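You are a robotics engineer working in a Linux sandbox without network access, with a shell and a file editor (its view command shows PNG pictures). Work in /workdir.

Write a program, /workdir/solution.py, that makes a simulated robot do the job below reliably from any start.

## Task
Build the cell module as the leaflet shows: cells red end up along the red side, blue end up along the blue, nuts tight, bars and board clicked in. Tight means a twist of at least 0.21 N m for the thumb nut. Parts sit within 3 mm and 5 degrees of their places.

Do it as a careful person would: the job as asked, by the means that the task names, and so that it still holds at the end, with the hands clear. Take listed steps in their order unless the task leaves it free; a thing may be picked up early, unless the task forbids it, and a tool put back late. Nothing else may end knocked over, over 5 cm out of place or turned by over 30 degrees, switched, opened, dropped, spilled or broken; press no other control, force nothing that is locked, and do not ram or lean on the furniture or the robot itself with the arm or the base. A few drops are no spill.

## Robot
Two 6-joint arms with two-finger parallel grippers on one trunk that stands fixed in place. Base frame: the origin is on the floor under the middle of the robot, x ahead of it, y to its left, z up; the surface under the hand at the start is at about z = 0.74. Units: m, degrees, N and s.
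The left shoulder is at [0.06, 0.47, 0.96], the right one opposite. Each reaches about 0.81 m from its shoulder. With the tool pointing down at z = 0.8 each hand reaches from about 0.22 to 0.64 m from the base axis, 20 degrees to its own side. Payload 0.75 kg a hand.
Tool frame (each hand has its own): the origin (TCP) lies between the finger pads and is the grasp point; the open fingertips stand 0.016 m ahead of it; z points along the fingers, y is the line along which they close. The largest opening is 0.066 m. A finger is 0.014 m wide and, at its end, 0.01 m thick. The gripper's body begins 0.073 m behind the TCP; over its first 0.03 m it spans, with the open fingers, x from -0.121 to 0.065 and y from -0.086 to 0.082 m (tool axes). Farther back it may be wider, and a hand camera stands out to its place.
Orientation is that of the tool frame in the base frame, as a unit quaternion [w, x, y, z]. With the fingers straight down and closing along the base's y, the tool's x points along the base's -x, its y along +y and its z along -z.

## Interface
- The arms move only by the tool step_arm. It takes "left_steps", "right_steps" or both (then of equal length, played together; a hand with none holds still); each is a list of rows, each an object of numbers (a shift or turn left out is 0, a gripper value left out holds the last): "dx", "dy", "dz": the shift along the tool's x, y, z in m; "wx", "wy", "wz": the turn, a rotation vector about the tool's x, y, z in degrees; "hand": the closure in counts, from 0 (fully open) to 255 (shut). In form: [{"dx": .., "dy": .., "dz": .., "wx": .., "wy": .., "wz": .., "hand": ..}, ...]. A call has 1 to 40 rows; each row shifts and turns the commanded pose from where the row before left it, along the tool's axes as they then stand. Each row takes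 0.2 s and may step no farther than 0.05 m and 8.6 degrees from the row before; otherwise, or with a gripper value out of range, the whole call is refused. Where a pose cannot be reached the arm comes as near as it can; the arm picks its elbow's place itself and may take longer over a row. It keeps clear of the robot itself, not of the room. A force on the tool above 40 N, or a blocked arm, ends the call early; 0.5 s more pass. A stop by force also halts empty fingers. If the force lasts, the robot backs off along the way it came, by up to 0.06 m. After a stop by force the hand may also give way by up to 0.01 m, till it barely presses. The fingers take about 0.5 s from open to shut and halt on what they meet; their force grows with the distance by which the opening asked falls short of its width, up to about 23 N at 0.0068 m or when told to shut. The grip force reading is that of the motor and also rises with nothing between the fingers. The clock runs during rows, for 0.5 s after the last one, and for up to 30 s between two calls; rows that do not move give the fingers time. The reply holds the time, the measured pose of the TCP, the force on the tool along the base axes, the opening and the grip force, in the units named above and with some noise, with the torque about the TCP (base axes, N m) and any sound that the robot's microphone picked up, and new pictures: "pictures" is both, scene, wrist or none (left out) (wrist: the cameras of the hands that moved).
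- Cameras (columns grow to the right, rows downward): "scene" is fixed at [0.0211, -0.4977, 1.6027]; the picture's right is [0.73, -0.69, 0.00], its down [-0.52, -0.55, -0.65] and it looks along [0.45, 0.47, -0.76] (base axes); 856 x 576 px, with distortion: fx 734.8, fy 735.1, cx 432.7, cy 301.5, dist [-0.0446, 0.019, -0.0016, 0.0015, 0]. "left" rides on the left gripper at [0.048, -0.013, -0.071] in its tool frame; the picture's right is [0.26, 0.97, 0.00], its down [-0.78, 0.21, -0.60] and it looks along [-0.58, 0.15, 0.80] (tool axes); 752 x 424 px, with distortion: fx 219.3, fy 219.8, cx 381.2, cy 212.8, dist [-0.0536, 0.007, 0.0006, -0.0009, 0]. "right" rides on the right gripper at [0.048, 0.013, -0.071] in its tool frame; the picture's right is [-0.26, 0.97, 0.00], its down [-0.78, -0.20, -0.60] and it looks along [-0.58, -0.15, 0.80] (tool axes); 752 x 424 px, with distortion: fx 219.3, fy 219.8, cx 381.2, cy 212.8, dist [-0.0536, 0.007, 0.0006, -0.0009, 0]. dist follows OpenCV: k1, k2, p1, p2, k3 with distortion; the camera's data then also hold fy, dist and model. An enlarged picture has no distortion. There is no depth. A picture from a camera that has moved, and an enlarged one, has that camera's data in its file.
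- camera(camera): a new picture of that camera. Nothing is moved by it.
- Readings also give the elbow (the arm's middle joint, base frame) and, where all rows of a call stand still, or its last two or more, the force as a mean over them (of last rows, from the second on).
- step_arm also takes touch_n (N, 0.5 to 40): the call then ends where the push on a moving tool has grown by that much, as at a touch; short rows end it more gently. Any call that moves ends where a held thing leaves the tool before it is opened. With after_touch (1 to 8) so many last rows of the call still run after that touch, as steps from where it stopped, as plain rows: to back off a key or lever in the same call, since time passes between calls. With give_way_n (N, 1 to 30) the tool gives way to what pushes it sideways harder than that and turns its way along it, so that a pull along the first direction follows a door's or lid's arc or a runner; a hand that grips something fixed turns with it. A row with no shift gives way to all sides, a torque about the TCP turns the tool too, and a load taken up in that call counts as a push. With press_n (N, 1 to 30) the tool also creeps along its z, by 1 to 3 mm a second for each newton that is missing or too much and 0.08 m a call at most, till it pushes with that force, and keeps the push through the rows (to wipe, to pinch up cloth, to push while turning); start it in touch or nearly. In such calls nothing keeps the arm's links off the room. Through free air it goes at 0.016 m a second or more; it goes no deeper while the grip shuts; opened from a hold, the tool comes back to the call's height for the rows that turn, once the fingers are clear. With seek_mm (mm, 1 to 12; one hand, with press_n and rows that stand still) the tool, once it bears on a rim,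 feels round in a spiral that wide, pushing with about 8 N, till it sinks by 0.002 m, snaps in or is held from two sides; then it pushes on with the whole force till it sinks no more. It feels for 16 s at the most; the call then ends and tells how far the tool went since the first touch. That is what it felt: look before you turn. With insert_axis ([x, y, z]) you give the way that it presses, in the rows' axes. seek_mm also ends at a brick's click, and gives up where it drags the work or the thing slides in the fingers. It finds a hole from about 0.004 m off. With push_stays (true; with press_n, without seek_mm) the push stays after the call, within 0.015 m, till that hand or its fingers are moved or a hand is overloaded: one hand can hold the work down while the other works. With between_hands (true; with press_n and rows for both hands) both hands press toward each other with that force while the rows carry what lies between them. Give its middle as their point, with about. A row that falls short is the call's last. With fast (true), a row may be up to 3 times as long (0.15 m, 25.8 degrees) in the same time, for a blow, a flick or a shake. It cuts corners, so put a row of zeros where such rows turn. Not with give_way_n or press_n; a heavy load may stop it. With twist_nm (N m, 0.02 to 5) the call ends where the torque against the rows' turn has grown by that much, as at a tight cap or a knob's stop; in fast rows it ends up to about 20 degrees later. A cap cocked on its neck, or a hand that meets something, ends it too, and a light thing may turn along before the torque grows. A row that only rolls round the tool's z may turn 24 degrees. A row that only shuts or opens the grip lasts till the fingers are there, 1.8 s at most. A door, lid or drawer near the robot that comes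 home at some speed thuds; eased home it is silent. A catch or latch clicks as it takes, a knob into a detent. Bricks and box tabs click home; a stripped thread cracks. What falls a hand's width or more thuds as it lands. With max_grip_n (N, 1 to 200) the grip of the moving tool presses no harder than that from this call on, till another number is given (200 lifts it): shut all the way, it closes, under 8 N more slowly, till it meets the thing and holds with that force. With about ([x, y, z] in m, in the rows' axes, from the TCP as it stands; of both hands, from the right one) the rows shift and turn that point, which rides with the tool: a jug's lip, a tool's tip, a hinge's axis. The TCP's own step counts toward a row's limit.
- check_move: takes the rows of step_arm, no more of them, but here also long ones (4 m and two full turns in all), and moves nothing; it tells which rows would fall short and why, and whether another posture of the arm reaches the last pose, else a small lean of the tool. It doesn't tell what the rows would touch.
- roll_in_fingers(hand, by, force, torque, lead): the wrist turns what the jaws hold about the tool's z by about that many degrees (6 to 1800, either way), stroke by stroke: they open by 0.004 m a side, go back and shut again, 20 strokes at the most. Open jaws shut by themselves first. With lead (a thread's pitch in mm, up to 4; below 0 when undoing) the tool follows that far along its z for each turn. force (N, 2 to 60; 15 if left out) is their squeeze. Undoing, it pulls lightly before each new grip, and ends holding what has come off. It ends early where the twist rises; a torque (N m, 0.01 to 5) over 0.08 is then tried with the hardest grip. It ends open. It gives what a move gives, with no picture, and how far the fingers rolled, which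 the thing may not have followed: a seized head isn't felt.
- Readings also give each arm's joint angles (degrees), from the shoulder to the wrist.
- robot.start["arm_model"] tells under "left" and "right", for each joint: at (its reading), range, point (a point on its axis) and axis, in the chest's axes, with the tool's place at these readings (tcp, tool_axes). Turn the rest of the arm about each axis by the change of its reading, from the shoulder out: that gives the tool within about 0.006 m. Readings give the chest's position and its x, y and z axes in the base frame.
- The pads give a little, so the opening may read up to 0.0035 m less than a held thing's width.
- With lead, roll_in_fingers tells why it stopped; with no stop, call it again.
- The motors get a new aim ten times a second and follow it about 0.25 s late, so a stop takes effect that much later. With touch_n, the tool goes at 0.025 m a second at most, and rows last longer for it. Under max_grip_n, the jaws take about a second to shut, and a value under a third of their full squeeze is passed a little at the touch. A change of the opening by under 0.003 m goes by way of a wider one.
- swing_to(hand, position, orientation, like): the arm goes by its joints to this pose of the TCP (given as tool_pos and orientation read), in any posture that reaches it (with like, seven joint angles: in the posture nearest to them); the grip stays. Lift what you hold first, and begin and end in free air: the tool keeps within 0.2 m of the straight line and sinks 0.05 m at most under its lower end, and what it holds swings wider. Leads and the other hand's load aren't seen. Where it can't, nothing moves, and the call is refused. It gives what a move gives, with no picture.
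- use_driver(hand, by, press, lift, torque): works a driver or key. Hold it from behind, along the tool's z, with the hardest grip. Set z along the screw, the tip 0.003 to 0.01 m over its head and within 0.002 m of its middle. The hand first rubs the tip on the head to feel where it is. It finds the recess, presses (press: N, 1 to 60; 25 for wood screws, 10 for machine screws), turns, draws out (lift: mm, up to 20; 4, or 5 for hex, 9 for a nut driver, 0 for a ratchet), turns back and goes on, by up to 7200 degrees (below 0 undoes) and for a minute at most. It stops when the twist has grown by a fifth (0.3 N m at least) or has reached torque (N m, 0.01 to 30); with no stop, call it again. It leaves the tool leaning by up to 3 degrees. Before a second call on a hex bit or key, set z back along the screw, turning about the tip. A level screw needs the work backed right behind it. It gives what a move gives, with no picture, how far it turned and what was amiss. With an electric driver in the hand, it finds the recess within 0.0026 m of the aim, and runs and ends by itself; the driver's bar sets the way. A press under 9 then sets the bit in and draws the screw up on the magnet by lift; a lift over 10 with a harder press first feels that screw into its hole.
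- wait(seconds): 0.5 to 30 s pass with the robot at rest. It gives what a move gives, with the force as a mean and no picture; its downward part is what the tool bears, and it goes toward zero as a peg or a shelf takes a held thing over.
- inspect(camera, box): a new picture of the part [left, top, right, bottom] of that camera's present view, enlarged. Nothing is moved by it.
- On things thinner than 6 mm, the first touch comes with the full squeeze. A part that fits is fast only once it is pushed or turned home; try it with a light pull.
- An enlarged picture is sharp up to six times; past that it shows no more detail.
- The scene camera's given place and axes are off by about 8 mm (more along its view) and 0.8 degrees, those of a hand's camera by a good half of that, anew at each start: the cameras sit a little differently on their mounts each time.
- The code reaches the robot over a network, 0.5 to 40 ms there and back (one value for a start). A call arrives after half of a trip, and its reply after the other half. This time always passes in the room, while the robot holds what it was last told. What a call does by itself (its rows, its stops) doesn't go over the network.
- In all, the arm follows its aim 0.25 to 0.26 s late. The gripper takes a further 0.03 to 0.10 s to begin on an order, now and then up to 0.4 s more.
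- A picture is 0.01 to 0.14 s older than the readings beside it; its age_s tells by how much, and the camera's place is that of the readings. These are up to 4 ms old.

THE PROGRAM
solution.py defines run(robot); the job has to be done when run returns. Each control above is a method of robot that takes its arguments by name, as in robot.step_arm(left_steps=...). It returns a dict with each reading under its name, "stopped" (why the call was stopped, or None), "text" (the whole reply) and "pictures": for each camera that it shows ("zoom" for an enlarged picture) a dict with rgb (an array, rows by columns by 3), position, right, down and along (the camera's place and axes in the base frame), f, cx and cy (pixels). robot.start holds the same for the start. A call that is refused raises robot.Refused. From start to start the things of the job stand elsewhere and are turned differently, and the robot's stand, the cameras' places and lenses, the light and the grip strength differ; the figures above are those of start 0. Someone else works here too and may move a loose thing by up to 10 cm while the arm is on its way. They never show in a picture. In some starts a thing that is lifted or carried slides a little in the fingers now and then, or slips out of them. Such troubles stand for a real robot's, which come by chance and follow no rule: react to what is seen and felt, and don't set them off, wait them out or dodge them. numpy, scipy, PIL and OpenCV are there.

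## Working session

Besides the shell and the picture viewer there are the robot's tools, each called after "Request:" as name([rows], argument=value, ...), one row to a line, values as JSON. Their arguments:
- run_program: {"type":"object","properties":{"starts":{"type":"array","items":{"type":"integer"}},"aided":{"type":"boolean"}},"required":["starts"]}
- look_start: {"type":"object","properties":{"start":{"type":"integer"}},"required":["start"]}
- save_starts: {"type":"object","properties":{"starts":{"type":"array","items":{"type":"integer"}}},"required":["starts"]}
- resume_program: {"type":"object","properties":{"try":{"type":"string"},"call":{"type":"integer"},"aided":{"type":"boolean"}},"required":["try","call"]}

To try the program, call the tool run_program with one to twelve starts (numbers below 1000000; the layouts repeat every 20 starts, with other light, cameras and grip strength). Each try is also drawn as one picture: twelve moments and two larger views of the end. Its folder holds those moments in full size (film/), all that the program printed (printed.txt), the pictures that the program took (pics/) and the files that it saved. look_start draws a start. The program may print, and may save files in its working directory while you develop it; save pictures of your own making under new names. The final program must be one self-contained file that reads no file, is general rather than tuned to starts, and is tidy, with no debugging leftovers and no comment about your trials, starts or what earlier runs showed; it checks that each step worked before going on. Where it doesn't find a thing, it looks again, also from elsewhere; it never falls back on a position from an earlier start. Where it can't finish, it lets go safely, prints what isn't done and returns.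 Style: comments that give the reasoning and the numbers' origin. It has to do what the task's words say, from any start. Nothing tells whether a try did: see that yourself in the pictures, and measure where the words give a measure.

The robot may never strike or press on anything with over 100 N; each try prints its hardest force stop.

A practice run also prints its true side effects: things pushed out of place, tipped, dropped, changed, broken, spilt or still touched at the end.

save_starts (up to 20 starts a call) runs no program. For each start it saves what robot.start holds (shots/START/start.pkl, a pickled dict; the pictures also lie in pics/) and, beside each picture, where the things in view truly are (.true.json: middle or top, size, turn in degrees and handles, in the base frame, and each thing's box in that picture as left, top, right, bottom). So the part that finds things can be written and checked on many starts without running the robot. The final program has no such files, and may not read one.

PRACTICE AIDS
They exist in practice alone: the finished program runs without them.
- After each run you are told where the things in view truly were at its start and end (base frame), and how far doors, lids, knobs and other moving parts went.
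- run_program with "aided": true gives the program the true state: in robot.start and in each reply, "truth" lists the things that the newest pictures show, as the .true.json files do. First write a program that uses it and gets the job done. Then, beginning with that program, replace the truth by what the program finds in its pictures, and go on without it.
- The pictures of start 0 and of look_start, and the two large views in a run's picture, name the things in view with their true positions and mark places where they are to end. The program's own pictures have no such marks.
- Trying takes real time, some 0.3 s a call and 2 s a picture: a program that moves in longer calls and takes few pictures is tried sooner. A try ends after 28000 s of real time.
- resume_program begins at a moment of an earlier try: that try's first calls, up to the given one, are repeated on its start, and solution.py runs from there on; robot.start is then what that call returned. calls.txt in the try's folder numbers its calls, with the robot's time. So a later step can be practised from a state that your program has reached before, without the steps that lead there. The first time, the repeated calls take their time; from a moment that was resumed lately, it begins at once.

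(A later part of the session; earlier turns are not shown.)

```bash
cd /workdir; dev/L 019 2 120
```

```text
880 t=0 fetch blue bar right 0 cost 0.5756 (551.7 -415.0 755.3)
889 t=1391 took blue bar [0.1 -0.3 -0.4|0.0 -0.0 -0.2] 0.0114
890 t=1392 deliver right 0 0.532 inf
   look#894 3 blue bar=0.36/0.80/0.4 
   look#896 4 blue bar=1.00/0.97/0.4 blue bar=0.74/1.01/0.5 
897 t=1404 above [0.9 1.2 11.3|0.3 -0.1 -0.4]
    down [0.1 -0.8 9.9|-0.0 -0.0 0.1] [1.4, 1.5, 2.9] []
    down [-0.3 0.5 9.1|0.2 0.2 -0.0] [-11.8, -11.2, -0.2] []
    down [0.5 -0.6 6.9|0.1 -0.1 0.1] [2.1, 0.6, 3.2] []
    down [0.1 -0.8 5.7|-0.0 0.1 -0.1] [-12.3, -12.1, 0.1] []
    down [0.2 0.0 2.0|0.2 -0.2 0.2] [6.6, 5.7, 2.3] []
    down [0.0 0.0 3.0|0.1 -0.1 0.1] [-10.9, -11.3, -0.3] []
    down [0.5 0.5 1.0|0.0 0.0 0.1] [-12.1, -10.9, 0.7] []
    down [0.7 0.6 0.9|0.1 -0.1 0.1] [14.0, 13.3, -3.6] []
    down [0.7 0.5 -0.1|0.3 -0.2 0.0] [-7.3, -5.3, 4.4] ['snap']
    wait [0.8 0.5 -0.1|0.3 -0.2 0.0] [-5.1, -6.6, 5.2] []
    relax [0.8 0.4 -0.1|0.3 -0.2 -0.0] [5.7, 6.2, -2.1] []
    wait [0.7 0.4 0.0|0.3 -0.2 -0.0] [5.3, 6.1, -2.9] []
    pull 3 [0.7 0.4 0.1|0.3 -0.2 -0.0] [-2.5, -1.3, -7.3] []
    pull 5 [0.6 0.4 0.2|0.3 -0.2 -0.0] [-1.3, -0.3, -9.4] []
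    pull 7 [1.1 0.9 1.6|0.4 -0.2 -0.0] [-0.2, -0.5, -6.2] ['pop']
    relax [0.3 0.3 1.0|0.3 -0.1 -0.0] [-2.0, -1.9, -3.1] []
    down [-0.0 0.0 1.2|0.0 -0.1 -0.0] [-8.1, -7.9, 0.2] []
    down [0.5 0.5 -0.0|0.2 -0.3 -0.0] [4.3, 4.5, 7.9] ['snap']
    push 10 [0.6 0.5 -0.1|0.2 -0.3 -0.0] [9.9, 9.5, 10.4] []
    push 20 [0.5 0.5 -0.1|0.3 -0.4 -0.0] [9.1, 10.4, 17.8] []
    push 30 [0.5 0.5 -0.3|0.4 -0.5 0.1] [5.0, 6.3, 27.0] []
    relax [0.4 0.5 -0.0|0.3 -0.6 0.1] [-2.1, -1.9, -0.8] []
    side 5 0.1 [0.3 0.4 0.1|0.3 -0.5 0.2] [-10.2, -9.8, -5.0] []
    side 5 0.2 [0.0 0.4 0.3|0.3 -0.4 0.4] [-12.0, -12.8, -5.8] []
    side 5 0.3 [0.5 0.5 0.1|0.2 -0.6 1.0] [8.1, 8.5, 0.2] []
    relax [0.4 0.5 0.1|0.2 -0.6 1.0] [-7.5, -6.8, -6.2] []
    side 1 3 [0.5 0.8 0.3|0.9 -0.0 0.7] [-1.9, -8.1, -4.8] []
    side 1 5 [-11.2 14.7 0.6|2.9 1.3 2.2] [-2.9, -6.9, -5.9] []
    side 1 7 [-28.8 37.6 1.7|6.4 2.9 3.6] [6.1, 3.4, -4.6] []
    relax [-36.5 43.8 1.8|6.6 3.1 4.3] [6.0, 10.6, -3.4] []
    side 0 5 [-30.4 41.5 1.8|5.3 0.7 5.2] [1.0, 11.7, -2.1] []
    side 0 8 [11.1 9.1 3.3|2.3 -3.9 2.9] [-11.4, -9.3, 1.2] ['pop']
    relax [13.0 8.2 4.0|2.2 -4.2 2.8] [7.7, 8.5, -0.6] []
    push 10 [12.4 7.6 3.2|2.2 -3.9 2.8] [-2.0, -3.0, 4.7] []
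    push 20 [12.5 8.3 2.7|2.3 -4.1 2.7] [5.2, 6.4, 14.4] ['snap']
932 t=1432 sunk [-7.5 15.5 2.7|4.3 1.8 2.7]
   look#934 1 top=0.02/0.40/0.6 nut=0.00/0.19/0.8 nut=0.00/0.59/0.8 
934 t=1433 seen [-7.3 15.4 3.1|4.3 1.9 2.6]
   look#937 1 blue bar=0.27/0.72/0.4 top=0.04/0.34/0.7 blue bar=0.73/1.01/0.5 nut=0.03/0.26/1.0 nut=0.00/0.54/0.9 
938 t=1441 above [1.5 1.3 10.0|0.1 -0.1 -0.0]
    down [1.5 -1.0 9.8|-0.2 -0.0 -0.1] [-11.3, -13.0, 3.5] []
    down [1.8 -0.3 8.3|0.1 -0.2 -0.2] [5.0, 3.1, 7.3] []
    down [1.8 -0.3 8.3|0.1 -0.2 -0.2] [-0.9, -2.2, 7.5] []
    down [2.0 -0.1 8.3|0.2 -0.3 -0.0] [-3.1, -4.8, 8.3] []
    down [2.1 -0.0 8.3|0.2 -0.3 -0.0] [-4.4, -4.3, 10.2] []
    down [2.7 0.6 8.3|0.5 -0.3 0.1] [2.4, 2.4, 12.7] []
    down [2.9 0.9 8.3|0.5 -0.5 0.1] [4.7, 3.7, 14.8] []
    down [3.0 0.9 8.4|0.7 -0.8 0.1] [7.0, 5.0, 16.2] []
    down [3.2 1.2 8.4|0.7 -0.8 0.1] [2.6, 0.9, 15.6] []
    down [3.4 1.4 8.4|0.8 -0.8 0.1] [0.0, -1.0, 17.1] []
    down [3.6 1.9 8.2|1.0 -0.9 0.1] [4.3, 3.6, 19.4] []
    down [3.9 2.1 8.2|1.0 -1.0 0.1] [4.2, 3.0, 19.3] []
    down [4.3 2.3 8.4|1.1 -1.1 0.1] [0.8, -0.1, 20.6] []
    down [4.6 2.6 8.4|1.3 -1.3 -0.0] [3.3, 1.6, 23.2] []
    down [4.8 3.1 8.1|1.4 -1.3 -0.0] [2.3, 1.5, 23.0] []
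    down [5.0 3.3 8.0|1.4 -1.4 0.1] [0.7, -2.1, 23.5] []
    wait [5.3 3.8 8.2|1.6 -1.6 -0.0] [-1.6, -2.2, 21.9] []
    relax [5.3 3.8 8.5|1.6 -1.6 -0.0] [-0.3, -1.4, -1.9] []
    wait [5.4 4.0 8.9|1.7 -1.5 0.1] [-1.0, -0.5, -3.1] []
    pull 3 [5.3 3.8 9.5|1.7 -1.5 0.1] [-2.1, -2.1, -5.3] []
    down [2.5 1.0 10.5|0.5 -0.8 -0.6] [-4.0, -6.9, -0.3] []
    down [2.8 0.4 9.9|0.5 -0.5 -0.5] [-9.8, -10.9, -0.6] []
    down [2.9 -0.8 8.9|0.3 -0.4 -0.5] [-7.3, -7.8, 1.9] []
    down [3.5 -0.9 8.1|0.3 -0.4 -0.2] [5.2, 2.9, 11.5] []
    down [3.5 -0.8 8.0|0.6 -0.7 -0.0] [8.5, 7.6, 12.2] []
    down [3.5 -0.8 8.1|0.6 -0.7 -0.2] [5.9, 4.4, 11.9] []
    down [3.6 -0.7 8.0|0.6 -0.7 -0.3] [7.5, 5.3, 14.1] []
    down [3.6 -0.6 8.0|0.6 -0.7 -0.4] [-1.0, -3.0, 14.6] []
    down [4.0 -0.1 8.1|0.8 -0.7 -0.4] [2.6, 1.3, 16.4] []
    down [4.1 0.1 8.1|0.8 -0.9 -0.4] [5.0, 3.2, 17.0] []
    push 10 [4.1 0.1 8.2|0.8 -0.9 -0.4] [1.8, 1.9, 7.7] []
    push 20 [4.1 0.1 8.1|0.9 -0.8 -0.4] [6.9, 5.9, 19.6] []
    push 30 [4.0 0.1 7.8|0.9 -0.8 -0.5] [6.7, 5.9, 29.0] []
    relax [3.4 -0.5 8.3|1.0 -0.7 -0.5] [-4.6, -4.8, -3.8] []
    side 5 0.1 [3.4 0.2 8.3|1.0 -0.7 0.1] [11.1, 9.0, 0.5] []
    side 5 0.2 [3.6 -0.4 9.3|0.9 -0.8 0.7] [-4.0, -5.2, -4.5] []
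    side 5 0.3 [4.0 -0.0 9.2|0.8 -1.1 1.9] [6.0, 5.0, -2.6] []
    relax [4.0 -0.1 9.3|0.8 -1.1 2.0] [-5.3, -5.4, -2.8] []
    side 1 3 [2.6 5.4 9.7|2.3 -0.6 1.2] [4.3, -0.9, -4.2] []
    side 1 5 [-3.6 15.4 10.7|4.7 0.7 0.9] [-0.4, -7.3, -2.5] []
    side 1 7 [-15.3 33.2 12.6|8.4 2.5 0.9] [9.5, 0.9, -2.9] []
    relax [-16.2 34.2 12.3|8.6 2.4 0.9] [15.0, 15.3, -0.6] []
    side 0 5 [16.0 8.4 11.8|7.0 -1.1 -0.9] [7.7, 6.4, -1.9] []
    side 0 8 [61.5 -33.1 13.8|4.2 -6.3 -3.5] [-2.3, -2.6, -1.7] []
    side 0 11 [116.3 -88.4 23.9|0.5 -13.4 -6.2] [-8.6, -5.7, -0.9] []
    relax [116.6 -86.5 25.6|0.7 -13.7 -6.0] [-10.2, -7.4, -2.6] []
    push 10 [110.4 -83.5 17.4|1.2 -11.5 -6.4] [-6.2, -4.6, 1.1] []
    push 20 [97.7 -82.3 -6.3|1.0 -7.4 -7.1] [0.2, -0.4, 2.7] []
986 t=1480 sunk [93.3 90.1 -6.3|7.5 0.1 -7.0]
   look#988 3 blue bar=0.99/1.01/0.5 
988 t=1480 seen [94.1 89.8 -8.6|8.1 -1.7 -1.5]
   look#992 3 red bar=0.48/0.84/1.0 board=0.21/0.45/1.0 red bar=0.11/0.49/1.0 board=0.31/0.74/1.0 +red bar=0.93/0.90/1.0
992 t=1484 left [0.0 0.0 0.0|0.0 0.0 0.0]
992 t=1484 fetch board right 8 cost 1.76 (577.2 -155.6 763.7)
1001 t=1498 took board [0.2 0.4 0.0|0.1 -0.2 -0.3] 0.0391
1002 t=1499 deliver right 8 1.364 inf
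   look#1006 2 holder=0.06/0.50/0.3 top=0.39/0.49/0.7 blue bar=0.14/0.53/0.3 board=0.31/1.00/0.5 nut=0.00/0.08/1.0 nut=0
   look#1008 2 board=0.35/1.00/0.5 holder=0.05/0.47/0.3 top=0.33/0.42/0.7 board=0.41/1.00/0.5 nut=0.03/0.16/1.0 nut=0.05
1009 t=1511 above [0.6 -1.7 15.9|-0.2 -0.1 0.0]
    down [-0.1 -0.3 15.0|0.1 -0.0 -0.1] [-6.6, -7.6, 1.4] []
    down [-0.1 0.1 14.4|0.0 -0.0 -0.1] [-9.1, -10.1, 0.1] []
    down [0.0 0.2 12.5|-0.2 0.1 0.1] [1.0, 0.5, 3.6] []
    down [-0.0 -0.1 10.8|-0.1 -0.2 0.1] [4.8, 6.2, 8.0] []
    down [0.6 0.4 10.9|0.3 -0.4 0.1] [4.7, 5.2, 9.6] []
    down [0.9 0.4 11.0|0.3 -0.4 -0.2] [-4.7, -5.4, 5.2] []
    down [0.9 0.4 11.0|0.3 -0.4 -0.2] [-5.1, -5.4, 8.1] []
    down [1.1 0.6 10.9|0.3 -0.4 -0.2] [-3.5, -4.6, 9.6] []
    down [1.6 1.2 10.7|0.5 -0.5 -0.0] [-3.0, -3.4, 12.2] []
    down [2.0 1.7 10.9|0.5 -0.6 -0.0] [-2.3, -2.6, 13.3] []
    down [2.4 2.1 10.9|0.6 -0.7 -0.0] [-1.2, -0.7, 13.8] []
    down [3.0 2.6 10.2|0.9 -0.9 0.0] [-0.8, 0.0, 15.1] []
    down [4.3 3.0 10.2|1.1 -1.1 -0.1] [-0.3, 0.0, 15.8] []
    down [6.1 -3.6 -3.0|0.1 -0.5 -1.2] [3.1, 0.7, 4.0] []
    down [6.0 -4.1 -4.6|-0.0 -0.3 -1.1] [0.4, -2.0, 4.4] []
    down [6.1 -3.9 -6.3|-0.0 -0.3 -1.1] [4.4, 1.2, 4.9] []
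    wait [6.1 -4.4 -7.0|-0.1 -0.3 -1.1] [2.5, 0.7, 4.3] []
    relax [6.4 -4.9 -7.0|-0.3 -0.3 -1.1] [-2.0, -1.5, -2.8] []
    wait [6.5 -4.9 -6.6|-0.3 -0.4 -1.1] [-0.9, -0.6, -2.3] []
    pull 3 [7.2 -4.9 -4.6|-0.4 -0.6 -1.1] [-4.5, -5.1, -3.8] []
    pull 5 [7.3 -4.8 -4.3|-0.4 -0.6 -1.1] [-1.6, -2.4, -5.7] []
    pull 7 [10.3 -3.8 -1.7|-0.6 -1.4 -0.8] [3.9, 3.7, -5.6] []
    pull 9 [15.0 -4.0 2.1|-0.5 -2.6 -0.2] [2.5, 3.4, -6.7] []
    pull 11 [21.1 -3.1 10.0|-0.4 -4.2 0.1] [2.3, 2.8, -6.1] []
    down [1.3 -1.0 11.6|-0.1 -0.5 -0.1] [11.0, 11.6, -3.4] []
    down [0.9 -0.6 10.7|0.2 -0.4 0.2] [4.3, 4.9, 11.3] []
    down [1.1 -0.3 11.0|0.2 -0.4 0.1] [-5.3, -5.6, 5.4] []
    down [1.4 0.4 10.9|0.4 -0.6 -0.1] [-1.2, -1.0, 10.2] []
    down [1.6 0.6 10.9|0.5 -0.6 -0.1] [0.3, -0.4, 11.6] []
    down [1.7 1.3 10.7|0.6 -0.8 -0.1] [2.8, 2.9, 15.3] []
    down [2.1 1.7 10.8|0.7 -0.9 -0.1] [-1.2, -2.5, 14.5] []
    down [2.5 2.0 10.5|0.9 -1.0 -0.1] [-3.2, -4.1, 14.5] []
    down [3.4 2.5 10.5|1.0 -1.1 -0.0] [-0.7, -1.6, 16.7] []
    down [3.9 3.0 10.2|1.1 -1.3 -0.2] [-4.8, -6.4, 16.3] []
    push 10 [4.3 2.8 10.1|1.6 -0.8 -1.1] [4.2, 2.9, 7.6] []
    push 20 [4.4 1.2 9.4|2.6 0.3 -3.0] [3.5, 1.2, 14.8] []
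    push 30 [4.1 -0.6 8.9|3.4 1.7 -5.2] [3.0, 1.2, 23.0] []
    relax [4.6 -1.4 9.6|3.3 1.8 -5.3] [-1.7, -2.5, -1.6] []
    side 5 0.1 [4.7 -1.5 9.7|3.2 1.7 -4.9] [-3.2, -3.5, -2.4] []
    side 5 0.2 [5.9 -1.3 10.8|3.1 1.4 -3.9] [3.2, 3.0, -1.2] []
    side 5 0.3 [6.0 -1.4 11.4|2.4 1.0 -2.0] [3.7, 4.5, -0.9] []
    relax [6.3 -1.1 11.5|2.3 0.7 -1.9] [0.8, -0.3, -3.4] []
    side 1 3 [-6.9 12.5 11.4|3.6 1.5 -1.2] [-2.3, -2.6, -1.1] []
    side 1 5 [-28.5 35.1 12.3|5.9 2.9 0.1] [1.2, 1.1, -2.1] []
    side 1 7 [-57.4 63.8 14.6|9.3 5.1 1.8] [0.9, 3.4, -3.7] []
    relax [-57.5 63.8 14.3|9.3 4.9 1.8] [6.7, 9.4, -0.3] []
    side 0 5 [-23.0 39.9 14.5|7.3 1.4 0.3] [-1.5, -2.0, -2.7] []
    side 0 8 [26.4 4.9 19.3|4.7 -4.0 -1.6] [-5.3, -5.4, -0.9] []
    side 0 11 [84.8 -45.3 27.1|1.0 -11.0 -4.0] [0.5, 2.0, -2.4] []
    relax [85.0 -45.4 27.2|1.0 -11.1 -4.1] [2.0, 2.1, -1.9] []
    push 10 [76.2 -45.8 20.7|1.1 -8.9 -5.1] [0.4, 0.1, 3.7] []
    push 20 [58.9 -48.5 -2.6|0.6 -4.0 -6.7] [-0.5, -0.1, 3.4] []
1061 t=1553 sunk [55.5 54.9 -2.3|4.1 0.1 -6.7]
   look#1063 2 top=0.02/0.27/0.2 red bar=0.60/0.73/0.9 blue bar=0.06/0.51/0.7 board=0.81/0.96/0.5 nut=0.00/0.31/1.0 
1063 t=1554 seen [56.3 45.8 -3.4|-8.9 0.4 -7.5]
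   look#1067 3 top=0.00/0.26/0.2 blue bar=0.05/0.47/0.8 stand=0.66/0.76/1.0 nut=0.00/0.32/1.0 
1067 t=1558 left [0.0 0.0 0.0|0.0 0.0 0.0]
```

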